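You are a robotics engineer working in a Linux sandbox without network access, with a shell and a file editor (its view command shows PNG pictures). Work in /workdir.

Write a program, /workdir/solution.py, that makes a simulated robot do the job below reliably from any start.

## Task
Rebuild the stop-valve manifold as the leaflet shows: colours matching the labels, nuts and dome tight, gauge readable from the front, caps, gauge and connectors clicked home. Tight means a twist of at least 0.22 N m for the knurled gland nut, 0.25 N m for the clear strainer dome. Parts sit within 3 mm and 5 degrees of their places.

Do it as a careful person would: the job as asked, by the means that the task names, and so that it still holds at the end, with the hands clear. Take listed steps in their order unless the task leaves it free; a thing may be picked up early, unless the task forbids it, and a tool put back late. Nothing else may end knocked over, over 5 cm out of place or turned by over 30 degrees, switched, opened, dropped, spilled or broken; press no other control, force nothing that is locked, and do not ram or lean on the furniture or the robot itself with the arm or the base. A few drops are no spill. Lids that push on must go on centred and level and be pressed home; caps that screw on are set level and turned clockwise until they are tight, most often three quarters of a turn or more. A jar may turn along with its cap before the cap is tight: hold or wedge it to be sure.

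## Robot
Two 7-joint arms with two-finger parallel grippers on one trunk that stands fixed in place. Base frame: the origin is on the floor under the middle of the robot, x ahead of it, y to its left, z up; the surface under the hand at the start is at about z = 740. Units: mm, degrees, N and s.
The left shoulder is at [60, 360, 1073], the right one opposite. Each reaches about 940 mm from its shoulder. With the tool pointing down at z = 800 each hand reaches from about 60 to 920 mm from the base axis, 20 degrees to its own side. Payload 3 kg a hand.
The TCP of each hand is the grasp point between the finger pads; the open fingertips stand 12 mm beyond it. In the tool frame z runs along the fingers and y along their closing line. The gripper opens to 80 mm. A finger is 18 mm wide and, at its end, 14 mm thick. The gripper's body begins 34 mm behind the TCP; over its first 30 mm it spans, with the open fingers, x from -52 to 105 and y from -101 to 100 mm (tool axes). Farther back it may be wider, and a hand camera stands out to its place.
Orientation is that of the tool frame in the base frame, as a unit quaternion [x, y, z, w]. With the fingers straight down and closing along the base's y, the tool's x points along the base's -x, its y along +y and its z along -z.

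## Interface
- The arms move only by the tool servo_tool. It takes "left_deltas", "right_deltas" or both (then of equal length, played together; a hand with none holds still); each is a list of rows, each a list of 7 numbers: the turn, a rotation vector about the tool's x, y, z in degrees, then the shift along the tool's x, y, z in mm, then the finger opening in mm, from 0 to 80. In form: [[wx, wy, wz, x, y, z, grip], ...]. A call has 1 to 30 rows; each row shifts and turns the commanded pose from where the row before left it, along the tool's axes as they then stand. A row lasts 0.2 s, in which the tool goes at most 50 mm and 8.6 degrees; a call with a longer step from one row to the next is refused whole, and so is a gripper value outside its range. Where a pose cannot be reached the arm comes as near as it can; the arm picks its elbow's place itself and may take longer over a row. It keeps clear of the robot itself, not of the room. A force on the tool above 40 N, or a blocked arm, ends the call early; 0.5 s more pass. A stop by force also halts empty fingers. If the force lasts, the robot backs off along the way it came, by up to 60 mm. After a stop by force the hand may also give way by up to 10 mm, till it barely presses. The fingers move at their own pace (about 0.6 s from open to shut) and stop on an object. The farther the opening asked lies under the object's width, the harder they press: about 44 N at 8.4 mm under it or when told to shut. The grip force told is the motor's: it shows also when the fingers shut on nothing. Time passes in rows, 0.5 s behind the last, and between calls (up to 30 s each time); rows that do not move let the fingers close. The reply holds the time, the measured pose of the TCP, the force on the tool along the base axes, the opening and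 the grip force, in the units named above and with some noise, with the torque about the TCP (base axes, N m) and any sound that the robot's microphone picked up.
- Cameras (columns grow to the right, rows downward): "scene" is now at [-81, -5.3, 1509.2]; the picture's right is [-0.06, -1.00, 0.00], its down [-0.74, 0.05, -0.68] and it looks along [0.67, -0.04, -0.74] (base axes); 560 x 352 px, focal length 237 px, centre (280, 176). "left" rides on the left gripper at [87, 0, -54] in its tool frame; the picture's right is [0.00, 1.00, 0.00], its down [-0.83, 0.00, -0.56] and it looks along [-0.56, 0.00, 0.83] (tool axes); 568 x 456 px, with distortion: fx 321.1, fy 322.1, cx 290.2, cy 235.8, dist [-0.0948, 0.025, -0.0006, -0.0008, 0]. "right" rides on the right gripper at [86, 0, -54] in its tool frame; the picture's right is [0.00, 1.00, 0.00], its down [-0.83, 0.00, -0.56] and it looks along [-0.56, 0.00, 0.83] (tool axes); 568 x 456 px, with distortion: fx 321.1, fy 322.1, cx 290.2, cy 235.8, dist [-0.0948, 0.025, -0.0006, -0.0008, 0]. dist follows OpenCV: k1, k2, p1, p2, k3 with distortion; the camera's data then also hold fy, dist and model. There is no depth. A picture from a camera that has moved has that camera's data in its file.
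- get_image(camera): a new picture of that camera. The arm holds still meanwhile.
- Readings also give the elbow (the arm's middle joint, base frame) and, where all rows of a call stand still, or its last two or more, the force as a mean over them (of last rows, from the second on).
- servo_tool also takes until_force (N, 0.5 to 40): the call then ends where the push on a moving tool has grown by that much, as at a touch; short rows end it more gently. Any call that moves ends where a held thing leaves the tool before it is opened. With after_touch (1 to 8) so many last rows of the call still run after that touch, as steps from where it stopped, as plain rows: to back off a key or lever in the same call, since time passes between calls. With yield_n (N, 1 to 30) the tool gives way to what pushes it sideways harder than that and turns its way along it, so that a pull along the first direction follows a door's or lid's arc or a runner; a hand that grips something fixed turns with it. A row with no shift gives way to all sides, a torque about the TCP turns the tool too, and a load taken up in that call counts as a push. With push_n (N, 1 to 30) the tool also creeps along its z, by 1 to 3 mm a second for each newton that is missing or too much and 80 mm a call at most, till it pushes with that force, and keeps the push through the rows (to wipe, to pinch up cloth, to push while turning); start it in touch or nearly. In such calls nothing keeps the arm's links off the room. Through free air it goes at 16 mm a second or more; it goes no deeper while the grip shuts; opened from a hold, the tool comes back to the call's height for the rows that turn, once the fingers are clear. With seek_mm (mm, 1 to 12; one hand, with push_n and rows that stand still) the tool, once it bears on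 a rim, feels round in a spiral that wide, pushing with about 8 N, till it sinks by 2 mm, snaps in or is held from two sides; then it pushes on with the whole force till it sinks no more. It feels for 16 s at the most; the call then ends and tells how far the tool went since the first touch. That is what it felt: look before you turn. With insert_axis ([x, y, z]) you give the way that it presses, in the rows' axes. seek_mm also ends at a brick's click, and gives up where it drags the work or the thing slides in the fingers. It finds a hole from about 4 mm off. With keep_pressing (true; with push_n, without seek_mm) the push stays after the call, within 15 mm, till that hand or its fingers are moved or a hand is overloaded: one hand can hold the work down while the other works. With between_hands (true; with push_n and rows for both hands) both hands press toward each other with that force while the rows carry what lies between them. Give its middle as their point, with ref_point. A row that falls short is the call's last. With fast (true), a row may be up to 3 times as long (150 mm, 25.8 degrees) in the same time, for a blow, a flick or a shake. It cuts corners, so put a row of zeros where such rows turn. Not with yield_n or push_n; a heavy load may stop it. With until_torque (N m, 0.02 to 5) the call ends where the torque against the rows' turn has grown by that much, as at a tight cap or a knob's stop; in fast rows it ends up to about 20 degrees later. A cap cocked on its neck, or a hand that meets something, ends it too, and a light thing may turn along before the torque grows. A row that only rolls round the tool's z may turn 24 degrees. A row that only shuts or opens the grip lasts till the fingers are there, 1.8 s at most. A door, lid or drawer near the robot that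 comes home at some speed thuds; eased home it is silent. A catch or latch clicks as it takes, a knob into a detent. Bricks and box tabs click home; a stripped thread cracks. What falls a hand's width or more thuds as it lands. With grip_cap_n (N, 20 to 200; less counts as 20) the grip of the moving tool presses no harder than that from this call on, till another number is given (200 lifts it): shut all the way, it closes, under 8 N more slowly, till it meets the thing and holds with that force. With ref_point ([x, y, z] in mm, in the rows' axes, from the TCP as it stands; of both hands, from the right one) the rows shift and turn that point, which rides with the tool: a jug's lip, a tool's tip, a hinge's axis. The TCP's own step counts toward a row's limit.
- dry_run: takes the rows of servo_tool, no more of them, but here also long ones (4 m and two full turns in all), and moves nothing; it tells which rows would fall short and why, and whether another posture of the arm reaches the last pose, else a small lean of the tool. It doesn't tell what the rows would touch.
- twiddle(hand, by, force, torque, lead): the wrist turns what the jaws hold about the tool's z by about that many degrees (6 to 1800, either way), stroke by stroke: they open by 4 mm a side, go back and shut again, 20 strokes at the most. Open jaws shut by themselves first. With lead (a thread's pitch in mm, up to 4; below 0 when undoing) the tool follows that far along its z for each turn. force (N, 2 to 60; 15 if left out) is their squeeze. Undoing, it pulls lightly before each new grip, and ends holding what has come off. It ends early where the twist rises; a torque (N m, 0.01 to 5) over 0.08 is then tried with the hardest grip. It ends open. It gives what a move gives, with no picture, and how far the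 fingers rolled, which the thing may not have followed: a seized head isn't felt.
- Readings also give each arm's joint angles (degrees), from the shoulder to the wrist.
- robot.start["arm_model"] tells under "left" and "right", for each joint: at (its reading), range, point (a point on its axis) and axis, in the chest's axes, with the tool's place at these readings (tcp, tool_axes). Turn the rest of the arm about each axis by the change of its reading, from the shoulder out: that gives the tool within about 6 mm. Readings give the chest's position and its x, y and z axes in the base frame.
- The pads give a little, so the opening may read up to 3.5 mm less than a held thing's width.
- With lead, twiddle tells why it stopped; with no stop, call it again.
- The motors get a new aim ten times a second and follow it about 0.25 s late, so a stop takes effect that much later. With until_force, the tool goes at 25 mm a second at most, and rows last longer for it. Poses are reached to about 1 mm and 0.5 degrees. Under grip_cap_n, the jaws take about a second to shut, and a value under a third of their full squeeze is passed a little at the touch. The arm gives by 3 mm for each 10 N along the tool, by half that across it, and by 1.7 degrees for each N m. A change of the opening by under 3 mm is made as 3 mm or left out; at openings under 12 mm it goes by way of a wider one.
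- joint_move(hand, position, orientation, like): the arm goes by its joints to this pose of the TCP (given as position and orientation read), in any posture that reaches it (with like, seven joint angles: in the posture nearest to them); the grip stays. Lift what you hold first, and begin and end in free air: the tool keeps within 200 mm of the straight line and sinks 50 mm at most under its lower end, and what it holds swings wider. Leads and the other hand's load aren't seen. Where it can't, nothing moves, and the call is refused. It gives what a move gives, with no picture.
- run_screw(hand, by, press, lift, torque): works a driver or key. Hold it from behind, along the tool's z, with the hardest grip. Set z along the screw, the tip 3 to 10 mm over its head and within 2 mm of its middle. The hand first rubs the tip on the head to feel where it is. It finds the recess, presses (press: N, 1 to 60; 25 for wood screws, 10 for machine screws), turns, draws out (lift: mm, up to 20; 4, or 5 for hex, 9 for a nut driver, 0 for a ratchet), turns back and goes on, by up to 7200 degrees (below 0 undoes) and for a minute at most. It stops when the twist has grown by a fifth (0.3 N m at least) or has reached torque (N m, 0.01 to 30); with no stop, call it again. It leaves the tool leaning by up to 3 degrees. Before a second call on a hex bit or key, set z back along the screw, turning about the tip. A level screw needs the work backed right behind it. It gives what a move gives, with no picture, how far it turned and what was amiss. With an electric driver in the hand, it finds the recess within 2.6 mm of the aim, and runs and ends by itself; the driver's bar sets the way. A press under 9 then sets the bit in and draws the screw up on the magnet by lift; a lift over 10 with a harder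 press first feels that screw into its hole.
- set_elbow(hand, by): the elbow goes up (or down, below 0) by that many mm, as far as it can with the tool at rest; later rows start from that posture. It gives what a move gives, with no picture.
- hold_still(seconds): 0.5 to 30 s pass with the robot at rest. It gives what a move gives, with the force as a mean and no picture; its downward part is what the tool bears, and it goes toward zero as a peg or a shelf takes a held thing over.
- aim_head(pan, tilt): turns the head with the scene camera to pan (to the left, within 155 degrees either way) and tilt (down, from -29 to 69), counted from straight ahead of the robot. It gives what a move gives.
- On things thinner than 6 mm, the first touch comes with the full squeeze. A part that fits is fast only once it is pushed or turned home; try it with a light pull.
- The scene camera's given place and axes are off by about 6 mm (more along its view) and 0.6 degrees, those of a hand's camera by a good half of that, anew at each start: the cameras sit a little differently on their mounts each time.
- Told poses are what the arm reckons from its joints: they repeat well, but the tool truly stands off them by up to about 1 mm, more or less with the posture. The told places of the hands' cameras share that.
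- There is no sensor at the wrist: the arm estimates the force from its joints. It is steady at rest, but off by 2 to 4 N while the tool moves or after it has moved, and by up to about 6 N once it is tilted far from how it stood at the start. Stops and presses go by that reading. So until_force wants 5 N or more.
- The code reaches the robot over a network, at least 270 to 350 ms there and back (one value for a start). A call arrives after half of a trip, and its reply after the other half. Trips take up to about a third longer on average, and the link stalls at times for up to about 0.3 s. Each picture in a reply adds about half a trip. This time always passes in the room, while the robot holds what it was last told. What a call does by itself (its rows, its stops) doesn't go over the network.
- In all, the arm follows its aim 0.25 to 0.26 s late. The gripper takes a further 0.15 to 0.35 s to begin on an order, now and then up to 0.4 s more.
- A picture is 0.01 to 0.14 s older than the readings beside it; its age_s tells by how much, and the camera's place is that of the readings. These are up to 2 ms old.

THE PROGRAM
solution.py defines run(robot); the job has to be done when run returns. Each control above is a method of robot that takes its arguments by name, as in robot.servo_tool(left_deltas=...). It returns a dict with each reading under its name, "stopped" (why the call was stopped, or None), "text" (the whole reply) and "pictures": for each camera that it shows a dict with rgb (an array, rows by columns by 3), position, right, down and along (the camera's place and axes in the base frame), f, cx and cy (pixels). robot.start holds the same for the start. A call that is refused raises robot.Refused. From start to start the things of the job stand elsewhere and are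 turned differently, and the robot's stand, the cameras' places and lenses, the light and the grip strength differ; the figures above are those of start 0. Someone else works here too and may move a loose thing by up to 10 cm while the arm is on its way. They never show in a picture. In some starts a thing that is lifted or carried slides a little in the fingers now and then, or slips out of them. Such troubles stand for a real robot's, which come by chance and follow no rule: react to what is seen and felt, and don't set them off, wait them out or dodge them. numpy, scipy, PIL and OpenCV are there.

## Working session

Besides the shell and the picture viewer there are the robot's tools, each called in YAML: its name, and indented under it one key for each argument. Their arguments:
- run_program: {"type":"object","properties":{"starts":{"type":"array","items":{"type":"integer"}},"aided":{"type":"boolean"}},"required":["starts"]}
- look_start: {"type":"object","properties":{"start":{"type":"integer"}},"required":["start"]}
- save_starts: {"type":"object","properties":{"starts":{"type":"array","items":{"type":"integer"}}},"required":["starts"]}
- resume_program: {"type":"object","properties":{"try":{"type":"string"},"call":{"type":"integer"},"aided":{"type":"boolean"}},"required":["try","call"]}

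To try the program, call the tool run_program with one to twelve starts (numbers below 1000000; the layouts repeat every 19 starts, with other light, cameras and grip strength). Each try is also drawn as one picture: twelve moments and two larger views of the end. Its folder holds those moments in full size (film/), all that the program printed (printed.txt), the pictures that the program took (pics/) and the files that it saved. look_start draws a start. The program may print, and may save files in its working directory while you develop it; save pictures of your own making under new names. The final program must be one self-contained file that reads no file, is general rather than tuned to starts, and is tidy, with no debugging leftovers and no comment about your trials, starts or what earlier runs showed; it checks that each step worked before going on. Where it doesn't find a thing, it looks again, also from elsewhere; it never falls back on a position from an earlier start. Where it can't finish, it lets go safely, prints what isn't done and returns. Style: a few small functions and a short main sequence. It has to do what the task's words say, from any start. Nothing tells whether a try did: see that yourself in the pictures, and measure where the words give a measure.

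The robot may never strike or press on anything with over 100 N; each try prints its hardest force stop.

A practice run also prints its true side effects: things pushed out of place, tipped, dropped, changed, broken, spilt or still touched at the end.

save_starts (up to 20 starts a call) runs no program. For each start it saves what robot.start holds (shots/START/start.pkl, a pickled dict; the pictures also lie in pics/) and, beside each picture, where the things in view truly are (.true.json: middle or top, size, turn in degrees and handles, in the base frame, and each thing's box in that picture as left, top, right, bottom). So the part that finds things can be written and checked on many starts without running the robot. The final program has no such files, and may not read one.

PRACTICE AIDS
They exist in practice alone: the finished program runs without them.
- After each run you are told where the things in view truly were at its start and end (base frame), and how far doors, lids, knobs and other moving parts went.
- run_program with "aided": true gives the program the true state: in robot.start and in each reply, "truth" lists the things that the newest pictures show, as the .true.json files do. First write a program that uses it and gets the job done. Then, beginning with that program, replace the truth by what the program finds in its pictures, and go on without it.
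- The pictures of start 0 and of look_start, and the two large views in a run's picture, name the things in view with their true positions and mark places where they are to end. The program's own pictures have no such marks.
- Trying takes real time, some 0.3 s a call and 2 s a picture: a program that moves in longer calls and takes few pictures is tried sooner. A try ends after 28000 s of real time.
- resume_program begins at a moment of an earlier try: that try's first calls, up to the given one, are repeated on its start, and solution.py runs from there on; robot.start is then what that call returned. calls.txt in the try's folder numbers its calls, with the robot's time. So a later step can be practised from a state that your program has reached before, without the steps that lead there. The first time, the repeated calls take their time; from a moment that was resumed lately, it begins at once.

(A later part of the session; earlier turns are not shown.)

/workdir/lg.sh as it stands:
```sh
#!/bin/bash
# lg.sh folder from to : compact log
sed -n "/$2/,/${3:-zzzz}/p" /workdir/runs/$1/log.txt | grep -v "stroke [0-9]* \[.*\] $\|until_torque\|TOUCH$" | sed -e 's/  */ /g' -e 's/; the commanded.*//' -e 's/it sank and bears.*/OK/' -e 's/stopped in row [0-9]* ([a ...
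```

```bash
cd /workdir; F='untwist\|truth \[\]\|SEARCH\|none is\|PLAN none\|stroke'; echo ---411; W=140 ./lg.sh 082_start411 "PLAN gauge" "PLAN connector" | grep -v "$F" | head -30; echo ---407 cap; W=140 ./lg.sh 082_start407 "LET GO red cap" "PLAN blue cap" | grep -v "$F\|cands" | head -36; echo --- conn; W=140 ./lg.sh 082_start407 "LET GO connector" "zzz" | grep -v "$F\|cands\|seen\|sink\|port\|inhand" | head -24;  echo ---409; W=140 ./lg.sh 082_start409 "LET GO sealing" "PLAN gauge" | grep -v "$F" | head -8
```

```text
---411
[595] PLAN gauge (0, 63) [ 748.1 -166.8 745.3] lean 0 right yaw 45 tilt 5 h 42 c9 t=1282 cpu 2s J3 [8, -13]
[599] seen #144 [ 749.3 -166.2 745.3] lean 0 spin 0 rate 0.52 last 0.52 
[601] seen #145 [ 748.8 -166.2 746.6] lean 0 spin 0 rate 0.58 last 0.54 
[603] seen #146 [ 748.5 -166.6 747.5] lean 0 spin 0 rate 0.58 last 0.47 
[604] held [ 3.6 0. 43.5] [-5.2 0. ] gap 38.9 J [11, 49, 5, 89, -2, 38, -29]
[610] inhand #148 r 0.41 SLID [ 0. 0. -0.] [0. 0.] spin 17 r 0.41
[610] port [649.7 52.2 739.9] moved [ 0. 1.1 -2.3] yaw 0.48 rate 0.40
[610] PRINT gauge: it has turned in the fingers
[616] SET DOWN [449.8 -69.5 761.2] lean 0 lost False [449.7 -69.7 839.6 30. 4.9 0. ]
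[616] PLAN gauge (0, 63) [449.8 -69.5 740. ] lean 0 right yaw 105 tilt 0 h 36 c2 t=1328 cpu 1s J3 [-17, 7]
[619] seen #149 [449.1 -70.3 740. ] lean 0 spin -15 rate 0.47 last 0.47 
[621] seen #150 [449.1 -69.2 739.3] lean 0 spin -15 rate 0.52 last 0.48 
[623] seen #151 [449.2 -69.6 740. ] lean 0 spin -15 rate 0.46 last 0.40 
[624] held [-1.1 0. 38.9] [ 0.3 -0. ] gap 38.9 J [21, 25, 13, 138, -18, 19, -55]
[629] inhand #153 r 0.35 SLID [-0. 0. -0.] [0. 0.] spin -2 r 0.37
[629] port [649.6 52.6 740. ] moved [-0.1 0.4 0.1] yaw 0.77 rate 0.40
[632] sink 6 short 12.9 side [-0. 0.4] yaw 123 tilt -0.2
[634] {'push_n': 10, 'seek_mm': 4} [648.9 51.5 812.4] F [-0.6 -0.7 4.5] gap 38.9 went: [-1.0, -0.9, -11.4] | : OK
[635] inhand #154 r 0.32 
[637] sink 28 short 0.2 side [-0.2 -0.3] yaw 123 tilt -0.1
[639] PLAN connector (-58, 0) [747.7 -1.8 747.6] lean 0 left yaw -15 tilt 0 h 41 c2 t=1373 cpu 1s J3 [-17, 19]
---407 cap
[513] PRINT LET GO red cap
[514] PRINT red cap: it slipped out of the fingers
[532] FOUND [590.8 -51.6 747. ] lean 9 err [ 0.8 0.4 -2. ] #136
[532] truth [([590.0, -52.0, 749.0], 90), ([511.0, -55.0, 747.0], 0), ([521.0, -105.0, 747.0], 0)]
[532] PLAN red cap (0, 0) [591.4 -50.7 740.6] lean 9 left yaw -127 tilt -40 BANK h 12 c25 STAGE t=1164 cpu 1s J3 [-52, 143]
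[536] seen #137 [591.2 -54.8 740.6] lean 6 spin -0 rate 0.58 last 0.58 err [ 0.8 -2.2 -2. ]
[538] seen #138 [591.1 -54.5 740.1] lean 9 spin -0 rate 0.62 last 0.52 err [ 0.7 -1.5 -2.6]
[540] seen #139 [591.3 -54.3 740.9] lean 10 spin -0 rate 0.59 last 0.42 err [-0.1 -1.2 -1.8]
[541] held [-14.5 1.5 17.9] [47. -7.2] gap 20.3 J [76, 58, -35, 96, -23, 39, -46]
[547] SET DOWN [471.1 50.1 747.4] lean 7 lost True [473.4 48.4 819.1 -29.9 -47.5 -0. ]
[560] FOUND [466.6 52.7 749.3] lean 90 err [-0.4 -1.3 0.3] #144
[560] truth [([467.0, 54.0, 749.0], 90), ([511.0, -55.0, 747.0], 0), ([521.0, -105.0, 747.0], 0)]
[560] PLAN red cap (0, 0) [460.4 51.2 749.3] lean 90 left yaw 14 tilt -55 h 12 c20 STAGE t=1230 cpu 5s J3 [62, 51]
[564] seen #145 [463.1 52.4 749.9] lean 95 spin -166 rate 0.00 last 0.00 err [ 2.3 -0.2 0.4]
[564] PRINT red cap: it is not where it was seen
[580] FOUND [466.1 52.5 745.5] lean 0 err [-0.9 -1.5 -3.5] #150
[580] truth [([467.0, 54.0, 749.0], 90), ([511.0, -55.0, 747.0], 0), ([521.0, -105.0, 747.0], 0)]
[580] PLAN red cap (0, 0) [466.1 52.5 739.1] lean 0 right yaw 90 tilt 0 h 12 c3 t=1298 cpu 1s J3 [58, 51]
[584] seen #151 [466.2 55. 739.1] lean 0 spin -0 rate 0.37 last 0.37 err [-0.8 1. -3.5]
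[586] seen #152 [466. 55.4 738.6] lean 0 spin 0 rate 0.40 last 0.35 err [-1. 1.4 -4. ]
[588] seen #153 [467. 60. 734.4] lean 0 spin 0 rate 0.43 last 0.33 err [ 0. 6. -8.1]
[589] PRINT red cap: the fingers missed it and shut to 14 mm
[606] FOUND [465.9 52.8 749. ] lean 88 err [-0.1 -1.2 -0. ] #158
[606] truth [([466.0, 54.0, 749.0], 90), ([511.0, -55.0, 747.0], 0), ([521.0, -105.0, 747.0], 0)]
[606] PLAN red cap (0, 0) [472.3 52.6 748.7] lean 88 right yaw 178 tilt -50 h 12 c20 STAGE t=1372 cpu 4s J3 [54, 51]
[610] seen #159 [468.1 53.4 749.2] lean 91 spin 0 rate 0.00 last 0.00 err [-4.3 -0.5 0.1]
[610] PRINT red cap: it is not where it was seen
[627] FOUND [466.3 52.6 748.8] lean 87 err [ 0.3 -1.4 -0.2] #164
[627] truth [([466.0, 54.0, 749.0], 90), ([511.0, -55.0, 747.0], 0), ([521.0, -105.0, 747.0], 0)]
[627] PLAN red cap (0, 0) [472.7 52.4 748.5] lean 87 left yaw -2 tilt 30 h 12 c21 STAGE t=1442 cpu 4s J3 [51, 51]
[632] seen #165 [458.3 52.6 748.9] lean 89 spin 4 rate 0.65 last 0.66 err [-1.2 -1.5 -0.1]
[632] PRINT red cap: it does not lie as it was seen
[643] FOUND [466.2 52.3 749.1] lean 87 err [ 0.2 -1.7 0.1] #170
[643] truth [([466.0, 54.0, 749.0], 90), ([511.0, -55.0, 747.0], 0), ([521.0, -105.0, 747.0], 0)]
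[643] PLAN red cap (0, 0) [472.7 52.1 748.7] lean 87 left yaw -182 tilt -55 h 12 c20 STAGE t=1481 cpu 4s J3 [32, 51]
[648] seen #171 [471. 53. 748.9] lean 88 spin 178 rate 0.12 last 0.12 err [-1.5 -0.8 0.1]
--- conn
[1368] PRINT LET GO connector
[1369] PRINT connector: it slipped out of the fingers
[1380] INSPECT #413 connector rise -3.0 rate 0.08 [True, False] err [ -0.2 -65.8 -0.9] 
[1380] FOUND [ 753.7 -173.8 752.5] lean 88 err [-0.3 0.2 1.5] #413
[1380] truth [([754.0, -174.0, 751.0], 90), ([642.0, -112.0, 789.0], 0), ([791.0, -192.0, 771.0], 0)]
[1380] PLAN connector (-58, -66) [ 790. -192.5 746.9] lean 0 right yaw 0 tilt 0 h 41 c6 t=3103 cpu 1s J3 [49, 48]
[1388] held [-1.2 0. 51.4] [0.1 0. ] gap 10.1 J [2, 58, 15, 72, -16, 53, 20]
[1390] {} [ 758.9 -189.6 909.9] F [-0.9 -2.3 -0.2] gap 18.2 heard: thud
[1390] PRINT LET GO connector
[1391] PRINT connector: it slipped out of the fingers
[1404] FOUND [ 775.3 -189.8 784.5] lean 0 err [ 0.3 -0.8 -0.5] #421
[1404] truth [([754.0, -174.0, 751.0], 90), ([642.0, -112.0, 789.0], 0), ([775.0, -189.0, 785.0], 0)]
[1404] PLAN connector (-58, -66) [ 775.3 -189.8 760.1] lean 0 right yaw 15 tilt 0 h 41 c5 t=3161 cpu 1s J3 [49, 43]
[1412] held [-0.3 0. 43.1] [ 0.3 -0. ] gap 10.9 J [2, 54, 15, 77, -16, 51, 6]
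[1438] FOUND [ 754. -173.8 751.6] lean 90 err [0. 0.2 0.6] #431
[1438] truth [([754.0, -174.0, 751.0], 90), ([642.0, -112.0, 789.0], 0), ([642.0, -178.0, 788.0], 0)]
[1449] FOUND [ 924.4 -241.7 800.4] lean 92 err [170.4 -67.7 49.4] #436
[1449] truth [([754.0, -174.0, 751.0], 90), ([642.0, -112.0, 789.0], 0), ([642.0, -178.0, 788.0], 0)]
[1509] NOT FOUND [ 924.4 -241.7 800.4] lean 92 err [170.4 -67.7 49.4] #462
[1509] truth [([754.0, -174.0, 751.0], 90), ([642.0, -112.0, 789.0], 0), ([642.0, -178.0, 788.0], 0)]
[1570] NOT FOUND [ 924.4 -241.7 800.4] lean 92 err [170.4 -67.7 49.4] #488
[1570] truth [([754.0, -174.0, 751.0], 90), ([642.0, -112.0, 789.0], 0), ([642.0, -178.0, 788.0], 0)]
[1576] FOUND [1000.9 -317.4 770.8] lean 89 err [ 246.9 -143.4 19.8] #490
[1576] truth [([754.0, -174.0, 751.0], 90)]
---409
[518] PRINT LET GO sealing ring
[519] PRINT sealing ring: it slipped out of the fingers
[530] cands 0.19 [ 651. -142. 770.] L21; 0.06 [ 649. -177. 752.] L10; 0.05 [ 628. -175. 751.] L12; 0.04 [ 659. -126. 780.] L90; 0.03 [ 626. 
[586] cands 0.22 [ 649. -136. 756.] L11; 0.16 [712. 234. 778.] L97; 0.08 [ 637. -126. 769.] L94; 0.05 [713. 225. 773.] L85; 0.05 [ 633. -166
[600] cands 0.23 [ 649. -138. 765.] L10; 0.09 [ 660. -123. 769.] L86; 0.05 [ 644. -131. 778.] L90; 0.05 [ 667. -150. 777.] L91; 0.04 [ 632. 
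[600] FOUND [ 649.2 -137.9 764.9] lean 10 err [ 0.2 1.1 -3.1] #164
[600] truth [([649.0, -139.0, 768.0], 138)]
[614] cands 0.19 [ 649. -137. 766.] L8; 0.09 [ 630. -127. 771.] L89; 0.06 [ 661. -124. 773.] L90; 0.05 [ 627. -175. 752.] L8; 0.03 [ 665. -1
```

```bash
cd /workdir && ls && wc -l src/*.py && cat build.py dev.sh && ls runs | tail -12
```

```text
__pycache__
a.txt
b.txt
ba.py
benches
build.py
c1.py
c2.py
c3.py
c4.py
c405.pkl
c5.py
cands1.pkl
cands2.pkl
chk.py
cols.pkl
cont.sh
crop.py
data.py
deta.pkl
detb.pkl
dev.py
dev.sh
domedrop.py
drops.py
e1.py
e10.py
e11.py
e12.py
e13.py
e14.py
e15.py
e2.py
e3.py
e4.py
e5.py
e6.py
e7.py
e8.py
e9.py
ed.py
endview.py
exp.sh
exphead.py
fin.py
fitdims.py
gal.py
h1.py
harness.py
hooks.py
k1.py
k10.py
k11.py
k12.py
k2.py
k3.py
k4.py
k5.py
k6.py
k7.py
k8.py
k8a.txt
k8b.txt
k9.py
k9a.txt
lg.sh
lib.py
m1.py
m2.py
m3.py
m4.py
means.pkl
mock.py
mont.py
mounts.pkl
mounts2.pkl
p1.py
p2.py
p3.py
p4.py
p5.py
p6.py
pics
runs
shades.pkl
shots
sol.py
solution.py
src
src_076
src_v1
src_v2
st.py
st2.py
start0
t1.py
t2.py
t3.py
t30.py
t31.py
t32.py
t33.py
t34.py
t35.py
t36.py
t37.py
t38.py
t4.py
t40.py
t41.py
t42.py
t43.py
t44.py
t45.py
t46.py
t47.py
t48.py
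t49.py
t5.py
t50.py
t51.py
t52.py
t53.py
t54.py
t55.py
t56.py
t57.py
t58.py
t59.py
t6.py
t60.py
tab.py
truths.pkl
u1.py
u10.py
u11.py
u12.py
u13.py
u14.py
u15.py
u16.py
u17.py
u18.py
u19.py
u2.py
u20.py
u21.py
u22.py
u23.done
u23.out
u23.py
u24.py
u25.py
u3.py
u4.py
u5.py
u6.py
u7.py
u8.py
u9.py
v1.py
v2.py
variant.txt
  101 src/a_head.py
  173 src/b_view.py
  184 src/c_shapes.py
  125 src/d_match.py
   57 src/d_search.py
  120 src/e_room.py
  224 src/f_arm.py
  261 src/g_plan.py
  197 src/h_bench.py
  304 src/i_job.py
 1746 total
import glob,sys
src=''.join(open(f).read() for f in sorted(glob.glob('/workdir/src/*.py')))
open('/workdir/sol.py','w').write(src.rstrip('\n')+'\n')
#!/bin/bash
cd /workdir; python3 build.py; python3 - <<'X'
h=open('harness.py').read().replace("exec(open('/workdir/hooks.py').read())\n",open('hooks.py').read())
open('solution.py','w').write(open('sol.py').read()+h)
X
python3 -m py_compile solution.py && echo built
078_start403
078_start404
078_start405
078_start406
079_start404
080_start404
081_start404
082_start407
082_start408
082_start409
082_start410
082_start411
```

```bash
cd /workdir && cat src/a_head.py src/b_view.py src/c_shapes.py
```

```text
"""Rebuilds the stop-valve manifold: finds the parts with the hand cameras and fits them in the leaflet's order."""
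import itertools
from dataclasses import dataclass, field, replace
from functools import cache, cached_property, lru_cache

import cv2
import numpy as np
from numpy.linalg import norm
from scipy import ndimage
from scipy.optimize import least_squares
from scipy.spatial.distance import cdist
from scipy.spatial.transform import Rotation

TABLE = 740.0
UP = np.array([0.0, 0.0, 1.0])
MOUNT_PLACE = np.array([86.8, 0.0, -53.6])
MOUNT_TURN = Rotation.from_euler("xyz", [-34.27, 0, 90], degrees=True).as_matrix()
AREA = (260, 1100, -600, 600)
CELL = 2.0


def unit(v):
    return v / (norm(v, axis=-1, keepdims=True) + 1e-12)


def turn(vector):
    """The matrix of a rotation vector in degrees."""
    return Rotation.from_rotvec(vector, degrees=True).as_matrix()


def heading(vector):
    return np.degrees(np.arctan2(vector[1], vector[0]))


def wrap(angle, period=360):
    return (angle + period / 2) % period - period / 2


def attitude(yaw, tilt, bank=0.0):
    """The tool pointing down, banked about its x, tilted so that its camera sinks, then turned about the vertical."""
    (cy, ct, cb), (sy, st, sb) = np.cos(np.radians([yaw, tilt, bank])), np.sin(np.radians([yaw, tilt, bank]))
    unbanked = np.array([[-cy * ct, -sy, cy * st], [-sy * ct, cy, sy * st], [-st, 0, -ct]])
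    return unbanked @ np.array([[1, 0, 0], [0, cb, -sb], [0, sb, cb]])


def sample(image, pixels):
    """Bilinear samples of an image at an array of pixel positions."""
    flat = pixels.reshape(-1, 2).astype(np.float32)
    flat = np.resize(flat, (-(-len(flat) // 512), 512, 2))
    values = cv2.remap(image, flat, None, cv2.INTER_LINEAR, borderMode=cv2.BORDER_REPLICATE)
    return values.reshape(-1, *image.shape[2:])[:pixels.size // 2].reshape(pixels.shape[:-1] + image.shape[2:])


def ground(area, cell, height):
    """The middles of a level grid's cells; rows run along x."""
    x, y = (np.arange(low + cell / 2, high, cell) for low, high in (area[:2], area[2:]))
    return np.stack(np.broadcast_arrays(x[:, None], y, height), -1)


def box(low, high, spacing):
    """Points on the faces of a box."""
    axes = [np.linspace(a, b, int(np.ceil(abs(b - a) / spacing)) + 1) for a, b in zip(low, high)]
    points = np.stack(np.meshgrid(*axes), -1).reshape(-1, 3)
    return points[np.any((points == low) | (points == high), 1)]


@dataclass
class Pose:
    pos: np.ndarray
    rot: np.ndarray = field(default_factory=lambda: np.eye(3))

    @property
    def lean(self):
        return np.degrees(np.arccos(np.clip(self.rot[2, 2], -1, 1)))

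    def apply(self, points):
        return self.pos + np.asarray(points, float) @ self.rot.T

    def local(self, points):
        return (points - self.pos) @ self.rot

    def outer(self, pose):
        """A pose given in this one's axes, in the base frame."""
        return Pose(self.apply(pose.pos), self.rot @ pose.rot)

    def inner(self, pose):
        """A pose given in the base frame, in this one's axes."""
        return Pose(self.local(pose.pos), self.rot.T @ pose.rot)

    def shifted(self, shift):
        return Pose(self.pos + shift, self.rot)

    def moved(self, step, pivot):
        """Turned by the rotation vector step[3:] about one of its own points, and shifted by step[:3]."""
        rot = turn(step[3:]) @ self.rot
        return Pose(self.apply(pivot) + step[:3] - rot @ pivot, rot)

    def plumbed(self):
        """With its axis, which is nearly plumb, made wholly so."""
        return Pose(self.pos, turn(np.degrees(np.cross(self.rot[:, 2], UP * self.rot[2, 2]))) @ self.rot)


# ---------------------------------------------------------------- cameras

def tones_of(balanced):
    """Brightness and two colour differences of a picture that is balanced against white paper."""
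    mix = np.float32([[0.25, 0.3, 0.15], [1, -1, 0], [0.4, 0.5, -0.9]])
    return cv2.GaussianBlur(cv2.transform(balanced, mix), (0, 0), 0.8)


def edges_of(tones, mask):
    """Edge strength, up to 1, along the doubled angle of the edge's normal."""
    across, down = (cv2.Sobel(tones, -1, *order, scale=1 / 8) for order in ((1, 0), (0, 1)))
    xx, yy, xy = (np.einsum("ijk,ijk->ij", a, b) for a, b in ((across, across), (down, down), (across, down)))
    gain = mask / (xx + yy + (0.004 + 0.025 * tones[..., 0]) ** 2)
    return cv2.merge([(xx - yy) * gain, 2 * xy * gain])


def shades_of(balanced):
    red, green, blue = cv2.split(cv2.GaussianBlur(balanced, (0, 0), 1.0) + 0.04)
    return np.log(cv2.merge([red / green, blue / green, (red + green + blue) / 3]))


def likeness(shades, colour):
    """How much shades look like a colour, from 0 to 1."""
    means, spreads = np.float32(COLOURS[colour]).reshape(2, 3)
    return np.exp(np.square(shades - means) @ (-0.5 / spreads ** 2))


def recent(method):
    """A property that is remembered for the last few views only, as pictures are large."""
    return property(lru_cache(12)(method))


class View:
    """A hand camera's picture with the tool's pose; the mount (shift, turn) corrects the camera's seat."""

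    def __init__(self, picture, tool, gap, mount, white, hidden=()):
        self.picture, self.rgb, self.tool, self.gap = picture, picture["rgb"], tool, gap
        self.white, self.hidden = white, hidden
        self.focal = np.array([picture["f"], picture["fy"]])
        self.centre = np.array([picture["cx"], picture["cy"]])
        self.dist = np.asarray(picture["dist"], float)
        self.seat(mount)

    def seat(self, mount):
        self.mount = mount
        self.pos = self.tool.apply(MOUNT_PLACE + mount[:3])
        self.rot = self.tool.rot @ MOUNT_TURN @ turn(mount[3:])

    def without(self, *clouds):
        """The same view afresh, with what the clouds of points enclose masked out."""
        return View(self.picture, self.tool, self.gap, self.mount, self.white, clouds)

    def project(self, points):
        local = (points - self.pos) @ self.rot
        flat = np.clip(local[..., :2] / np.maximum(local[..., 2:], 1.0), -3, 3)
        square = np.sum(flat * flat, -1, keepdims=True)
        k1, k2, p1, p2, _ = self.dist
        gain = 1 + k1 * square + k2 * square ** 2 + 2 * (flat @ [p2, p1])[..., None]
        return (flat * gain + square * [p2, p1]) * self.focal + self.centre

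    def shifted_pixels(self, points, shifts):
        """The pixels of a small cloud of points at each of some shifts."""
        middle = points.mean(0)
        return self.project(points) + (self.project(middle + shifts) - self.project(middle))[:, None]

    def faces(self, points):
        return unit(points - self.pos) @ self.rot[:, 2] > 0.6

    def bearings(self, pixels):
        """Unit rays through pixels, in the camera's axes."""
        flat = cv2.undistortPoints(((pixels - self.centre) / self.focal)[:, None], np.eye(3), self.dist)[:, 0]
        return unit(np.c_[flat, np.ones(len(flat))])

    @recent
    def tones(self):
        return tones_of(np.float32(self.rgb / self.white))

    @recent
    def edges(self):
        return edges_of(self.tones, self.mask)

    @recent
    def shades(self):
        return shades_of(np.float32(self.rgb / self.white))

    @cached_property
    def masked(self):
        return np.uint8(np.dstack([self.rgb * self.mask[..., None], 255 * self.mask]))

    @cached_property
    def mask(self):
        """Where the picture shows the room and not the fingers."""
        mask = np.zeros(self.rgb.shape[:2], np.float32)
        mask[3:-3, 3:-3] = 1
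        sections = [(11, 0, 14), (-6, 0, 15), (-6, 8, 15), (-23, 15, 27), (-24, 13, 28), (-36, 13, 28)]
        corners = np.array([[(x, self.gap / 2 + y, z) for y in span for x in (-10, 10)] for z, *span in sections])
        fingers = [self.tool.apply(np.concatenate(pair) * (1, side, 1))
                   for side in (1, -1) for pair in zip(corners, corners[1:])]
        for points in (*fingers, *self.hidden):
            cv2.fillConvexPoly(mask, cv2.convexHull(self.project(points).astype(np.int32)), 0)
        return cv2.erode(mask, np.ones((5, 5)))


def match_views(views):
    """Feature matches between all pairs of views, as (view indices, view indices, rays, rays)."""
    sift = cv2.SIFT_create(1200, contrastThreshold=0.015, enable_precise_upscale=True)
    found = [sift.detectAndCompute(cv2.cvtColor(v.rgb, cv2.COLOR_RGB2GRAY), v.mask.astype(np.uint8))
             for v in views]
    rays = [v.bearings(np.array([p.pt for p in points])) for v, (points, _) in zip(views, found)]
    matches = []
    for i, j in itertools.combinations(range(len(views)), 2):
        good = [a for a, b in cv2.BFMatcher().knnMatch(found[i][1], found[j][1], k=2) if a.distance < 0.7 * b.distance]
        matches += [(i, j, rays[i][m.queryIdx], rays[j][m.trainIdx]) for m in good[:80] if len(good) > 12]
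    return [np.array(column) for column in zip(*matches)]


def pad_shift(views, mount):
    """The camera's shift on its mount, from the edges of the open finger pads in the mean picture."""
    view = views[0]
    grey = cv2.GaussianBlur(np.sqrt(np.mean([v.rgb for v in views], (0, 3)), dtype=np.float32), (0, 0), 0.7)
    lines = [((9, 49.3, -3.5), (9, 49.3, 8), (0, 1, 0)), ((6, 48.55, -5.5), (-7, 48.55, -5.5), (0, 1, 0)),
             ((-9, 48, -5.44), (-9, 43, -5.44), (0, 0, -1)), ((9, 43, 9.27), (9, 48, 9.27), (0, 0, 1))]
    lines = np.concatenate([lines, np.multiply(lines, [1, -1, 1])]) @ view.tool.rot.T
    ends = view.tool.pos + lines[:, :2]

    def pixels(shift):
        view.seat(np.r_[shift, mount[3:]])
        return view.project(np.linspace(ends[:, 0], ends[:, 1], 8))

    shift = np.zeros(3)
    for reach in (32, 14, 6, 3):
        spots = pixels(shift)
        normal = unit(spots[-1] - spots[0])[:, ::-1] * [1, -1]
        normal *= np.sign(np.sum(normal * (view.project(ends[:, 0] + lines[:, 2]) - spots[0]), 1, keepdims=True))
        steps = np.arange(-reach, reach + 0.1, 0.25)
        profile = sample(grey, spots[:, :, None] + normal[:, None] * steps[:, None]).mean(0)
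        rise = np.gradient(profile, axis=1)
        weight = np.maximum(rise - 0.6 * rise.max(1, keepdims=True), 1e-9)
        goal = spots + normal * (weight @ steps / weight.sum(1))[:, None]
        shift = least_squares(lambda s: np.sum((pixels(s) - goal) * normal, -1).ravel(), shift, loss="soft_l1").x
    return shift


def calibrate(views):
    """The mount of the camera that took the views: its turn from their parallax, its shift from the fingers."""
    first, second, rays, other_rays = match_views(views)

    def misses(mount):
        for view in views:
            view.seat(mount)
        pos, rot = np.array([v.pos for v in views]), np.array([v.rot for v in views])
        a, b = np.einsum("nij,nj->ni", rot[first], rays), np.einsum("nij,nj->ni", rot[second], other_rays)
        base = unit(pos[second] - pos[first])
        spread = np.hypot(norm(np.cross(base, a), axis=1), norm(np.cross(base, b), axis=1))
        return views[0].focal[0] * np.sum(np.cross(a, b) * base, 1) / spread

    mount = np.zeros(6)
    for scale in (2.0, 0.3):
        mount[:3] = pad_shift(views, mount)
        mount[3:] = least_squares(lambda t: misses(np.r_[mount[:3], t]), mount[3:], loss="cauchy", f_scale=scale).x
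    mount[:3] = pad_shift(views, mount)
    for view in views:
        view.seat(mount)
    return mount


def paper_white(views):
    """The colour of the bright, plain things in the views."""
    pixels = np.concatenate([view.rgb[::4, ::4][view.mask[::4, ::4] > 0] for view in views])
    low, high = np.percentile(pixels.min(1), [90, 98])
    return pixels[(pixels.min(1) >= low) & (pixels.min(1) <= high)].mean(0)


# ---------------------------------------------------------------- shapes

# colour: log(red/green), log(blue/green), log brightness against white paper; then their spreads
COLOURS = {
    "red": (1.02, -0.1, -1.15, 0.28, 0.14, 0.6), "blue": (-0.35, 0.59, -1.05, 0.16, 0.14, 0.6),
    "green": (-0.6, -0.52, -1.25, 0.2, 0.15, 0.6), "orange": (0.72, -0.68, -1.0, 0.1, 0.14, 0.5),
    "brass": (0.23, -0.82, -0.82, 0.1, 0.22, 0.6), "black": (0.04, 0.0, -1.47, 0.08, 0.08, 0.32),
    "steel": (0.05, -0.03, -0.95, 0.1, 0.12, 0.55), "white": (0.03, -0.03, -0.35, 0.075, 0.08, 0.45),
    "clear": (-0.2, 0.15, -0.68, 0.1, 0.08, 0.5), "sheen": (-0.2, 0.15, -0.55, 0.08, 0.07, 0.5),
    "film": (-0.1, 0.07, -0.6, 0.11, 0.09, 0.5), "dark": (0.1, -0.1, -2.1, 0.3, 0.3, 0.55),
}


@dataclass(frozen=True)
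class Ring:
    """A tube about an upright axis through (x, y). A body is a tuple of them; those not drawn only hide others."""
    bottom: float
    top: float
    outer: float
    inner: float
    colour: str
    x: float = 0.0
    y: float = 0.0
    lobes: float = 0.0
    drawn: bool = True

    def at(self, angles, radius, z):
        if radius == self.outer:
            radius = radius - self.lobes * np.cos(8 * angles)
        return np.stack(np.broadcast_arrays(self.x + radius * np.cos(angles), self.y + radius * np.sin(angles), z), -1)

    def holds(self, points):
        x, y = points[..., 0] - self.x, points[..., 1] - self.y
        radius = np.hypot(x, y)
        outer = self.outer - self.lobes * np.cos(8 * np.arctan2(y, x)) if self.lobes else self.outer
        return ((radius < outer - 0.1) & (radius >= self.inner * 1.01)
                & (points[..., 2] > self.bottom + 0.05) & (points[..., 2] < self.top - 0.05))


def in_sight(body, points, eye):
    """Which points of a body the eye sees past the body itself."""
    path = points[:, None] + unit(eye - points)[:, None] * np.geomspace(0.8, 90, 30)[:, None]
    return ~np.any([ring.holds(path).any(1) for ring in body], 0)


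def outline(body, eye):
    """Points and directions of the edges at which the eye sees past a body's rings, in the body's axes."""
    points, tangents = [], []
    for ring in (ring for ring in body if ring.drawn):
        spots, ways = [], []
        for radius, z in itertools.product({ring.outer, ring.inner} - {0}, (ring.bottom, ring.top)):
            angles = np.linspace(0, 2 * np.pi, 8 * int(2 + radius / 4), endpoint=False)
            spots.append(ring.at(angles, radius, z))
            ways.append(ring.at(angles + 0.02, radius, z) - ring.at(angles - 0.02, radius, z))
        towards = eye[:2] - (ring.x, ring.y)
        if norm(towards) > 2 * ring.outer:
            for side in (1, -1):
                angle = np.arctan2(towards[1], towards[0]) + side * np.arccos(ring.outer / norm(towards))
                spots.append(ring.at(angle, ring.outer, np.arange(ring.bottom + 1.5, ring.top - 1, 2.5)))
                ways.append(np.tile(UP, (len(spots[-1]), 1)))
        spots, ways = np.concatenate(spots), np.concatenate(ways)
        beyond = spots + 1.2 * unit(spots - eye)
        crease = np.any([other.holds(beyond) for other in body if other.colour == ring.colour], 0)
        points.append(spots[~crease])
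        tangents.append(ways[~crease])
    points, tangents = np.concatenate(points), unit(np.concatenate(tangents))
    seen = in_sight(body, points, eye)
    return points[seen], tangents[seen]


def skin(body, eye):
    """For each colour of a body, points well within the faces that the eye sees."""
    patches = {}
    angles = np.arange(12) * np.pi / 6
    for ring in (ring for ring in body if ring.drawn):
        radii = (ring.outer + ring.inner) / 2, max(ring.outer - 2, (ring.outer + ring.inner) / 2)
        points = [ring.at(angles, radius - 0.01, z) for radius in radii for z in (ring.bottom, ring.top)]
        facing = [np.full(12, abs(unit(eye)[2]) > 0.3)] * 4
        for z in np.arange(ring.bottom + 4, ring.top - 2, 6):
            points.append(ring.at(angles, ring.outer, z))
            facing.append(np.c_[np.cos(angles), np.sin(angles)] @ unit(eye)[:2] > 0.35)
        points = np.concatenate(points)[np.concatenate(facing)]
        patches.setdefault(ring.colour, []).append(points[in_sight(body, points, eye)])
    return {colour: np.concatenate(points) for colour, points in patches.items() if sum(map(len, points))}


@cache
def shell(body, spacing):
    """Points all over the outside of a body."""
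    points = []
    for ring in body:
        angles = np.linspace(0, 2 * np.pi, int(7 * ring.outer / spacing) + 4)
        points += [ring.at(angles, ring.outer, z) for z in np.arange(ring.bottom, ring.top, spacing)]
        points += [ring.at(angles, radius, z) for radius in np.arange(ring.outer, ring.inner, -spacing)
                   for z in (ring.bottom, ring.top)]
    return np.concatenate(points)


# ---------------------------------------------------------------- the parts and the manifold

@dataclass(frozen=True)
class Kind:
    """A kind of part. Heights count from its foot, that of the seat from the table."""
    name: str
    body: tuple
    grips: tuple            # height of the pads' middle, and the part's width there
    seat: float             # where its foot ends up
    travel: float = 0.0     # the last stretch, over which it is screwed or pressed home
    screws: bool = False
    clicks: bool = False
    period: float = 0.0     # the turn after which it looks the same, if it is not round
    wall: float = 0.0       # the radius of the pads' middle, if it is taken by its wall
    reversible: bool = False
    hollow: bool = False    # only the hole in its foot tells which way up it is

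    @property
    def height(self):
        return self.body[-1].top

    @property
    def middle(self):
        return np.array([0, 0, self.height / 2])

    @property
    def tall(self):
        return self.height > 40


def cartridge(colour):
    body = (Ring(0.8, 20.3, 9.8, 0, colour), Ring(20.3, 35, 6.8, 0, colour), Ring(35, 45.6, 4.9, 0, "brass"),
            Ring(45.6, 53.6, 3.4, 0, "brass"))
    return Kind(f"{colour} cartridge", body, ((33, 14), (47.5, 10)), 46)


def cap(colour):
    body = Ring(0.6, 9, 9.3, 3.8, colour), Ring(9, 12.9, 9.3, 0, colour)
    return Kind(f"{colour} cap", body, ((12, 19),), 92.5, travel=2, clicks=True, hollow=True)


NUT = Kind("gland nut", (Ring(0.8, 12, 18.5, 14.5, "brass"), Ring(12, 14.8, 18.5, 7.3, "brass")),
           ((13, 38),), 55, travel=5, screws=True)
WHEEL = Kind("handwheel", (Ring(1.5, 10.7, 21, 4.9, "black", lobes=0.7),), ((11, 44),), 80, period=45, reversible=True)
SEAL = Kind("sealing ring", (Ring(0.1, 7.9, 25.9, 19.7, "orange"),), ((12.5, 8),), 46,
            travel=19, wall=21.8, reversible=True)
STRAINER = Kind("strainer", (Ring(0, 0.2, 9.7, 0, "dark"), Ring(1, 55, 12.7, 0, "steel"),
                             Ring(55.8, 56, 9.7, 0, "dark")), ((45, 26),), 46, reversible=True)
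DOME = Kind("dome", (Ring(0.8, 16.1, 25.6, 23.6, "film"), Ring(16.2, 16.5, 25.7, 23.6, "sheen"),
                     Ring(1, 49.5, 23.4, 0, "dark", drawn=False), Ring(50, 50.3, 19.6, 0, "sheen"),
                     Ring(16.6, 53, 23.7, 23.5, "film")), ((40, 47.5), (29, 47.5)), 54, travel=6, screws=True)
LYING_DOME = Ring(0.8, 16.1, 25.6, 0, "clear"), Ring(16.6, 52, 23.7, 0, "clear")
GAUGE = Kind("gauge", (Ring(0.5, 14, 6, 0, "brass"), Ring(14, 24, 8.5, 0, "brass"), Ring(24, 41.6, 19.7, 0, "steel"),
                       Ring(41.6, 42.4, 18.1, 0, "white")), ((36, 40), (42, 40)), 32, travel=5, clicks=True, period=360)
CONNECTOR = Kind("connector", (Ring(0.5, 14.7, 7.4, 2.7, "white"), Ring(14.7, 26.9, 11.4, 2.7, "white"),
                               Ring(26.9, 48.8, 5.5, 2.7, "white")), ((41, 12),), 24, travel=9.5, clicks=True)

# The manifold's axes start on the table under its first valve: x away from the labels, y toward the strainer.
VALVES = [(0, y) for y in (0, -66, -132)]
OUTLETS = [(-58, y) for _, y in VALVES]
BOWL, SOCKET = (0, 130), (0, 63)
PORTS = (*(Ring(46, 65, 14.2, 10.4, "brass", *port) for port in VALVES),
         *(Ring(14, 37, 12.5, 8, "brass", *port) for port in OUTLETS),
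         Ring(46, 65, 19.2, 13.7, "brass", *BOWL), Ring(34, 45.5, 14, 6.5, "brass", *SOCKET))
BLOCKS = [((-97, -175, 0), (38, 175, 8)), ((-18, -154, 8), (18, 160, 46)), ((-11, 160, 8), (11, 178, 40)),
          *(((x, y - 9, 8), (0, y + 9, 30)) for x, y in OUTLETS)]
CASTING = np.concatenate([*(box(*block, 1.4) for block in BLOCKS), shell((Ring(8, 46, 28, 0, "brass", *BOWL),), 1.4)])


def leaflet(colours):
    """The parts and their ports in the leaflet's order, given the colours of the three labels."""
    return [*zip(map(cartridge, colours), VALVES), *((NUT, port) for port in VALVES),
            *((WHEEL, port) for port in VALVES), *zip(map(cap, colours), VALVES),
            (SEAL, BOWL), (STRAINER, BOWL), (DOME, BOWL), (GAUGE, SOCKET), *((CONNECTOR, port) for port in OUTLETS)]


def seated(kind, port):
    """A part's body on its seat, in the manifold's axes."""
    return tuple(replace(ring, bottom=ring.bottom + kind.seat, top=ring.top + kind.seat, x=port[0], y=port[1])
                 for ring in kind.body)


def hiding(body):
    return tuple(replace(ring, drawn=False) for ring in body)
```

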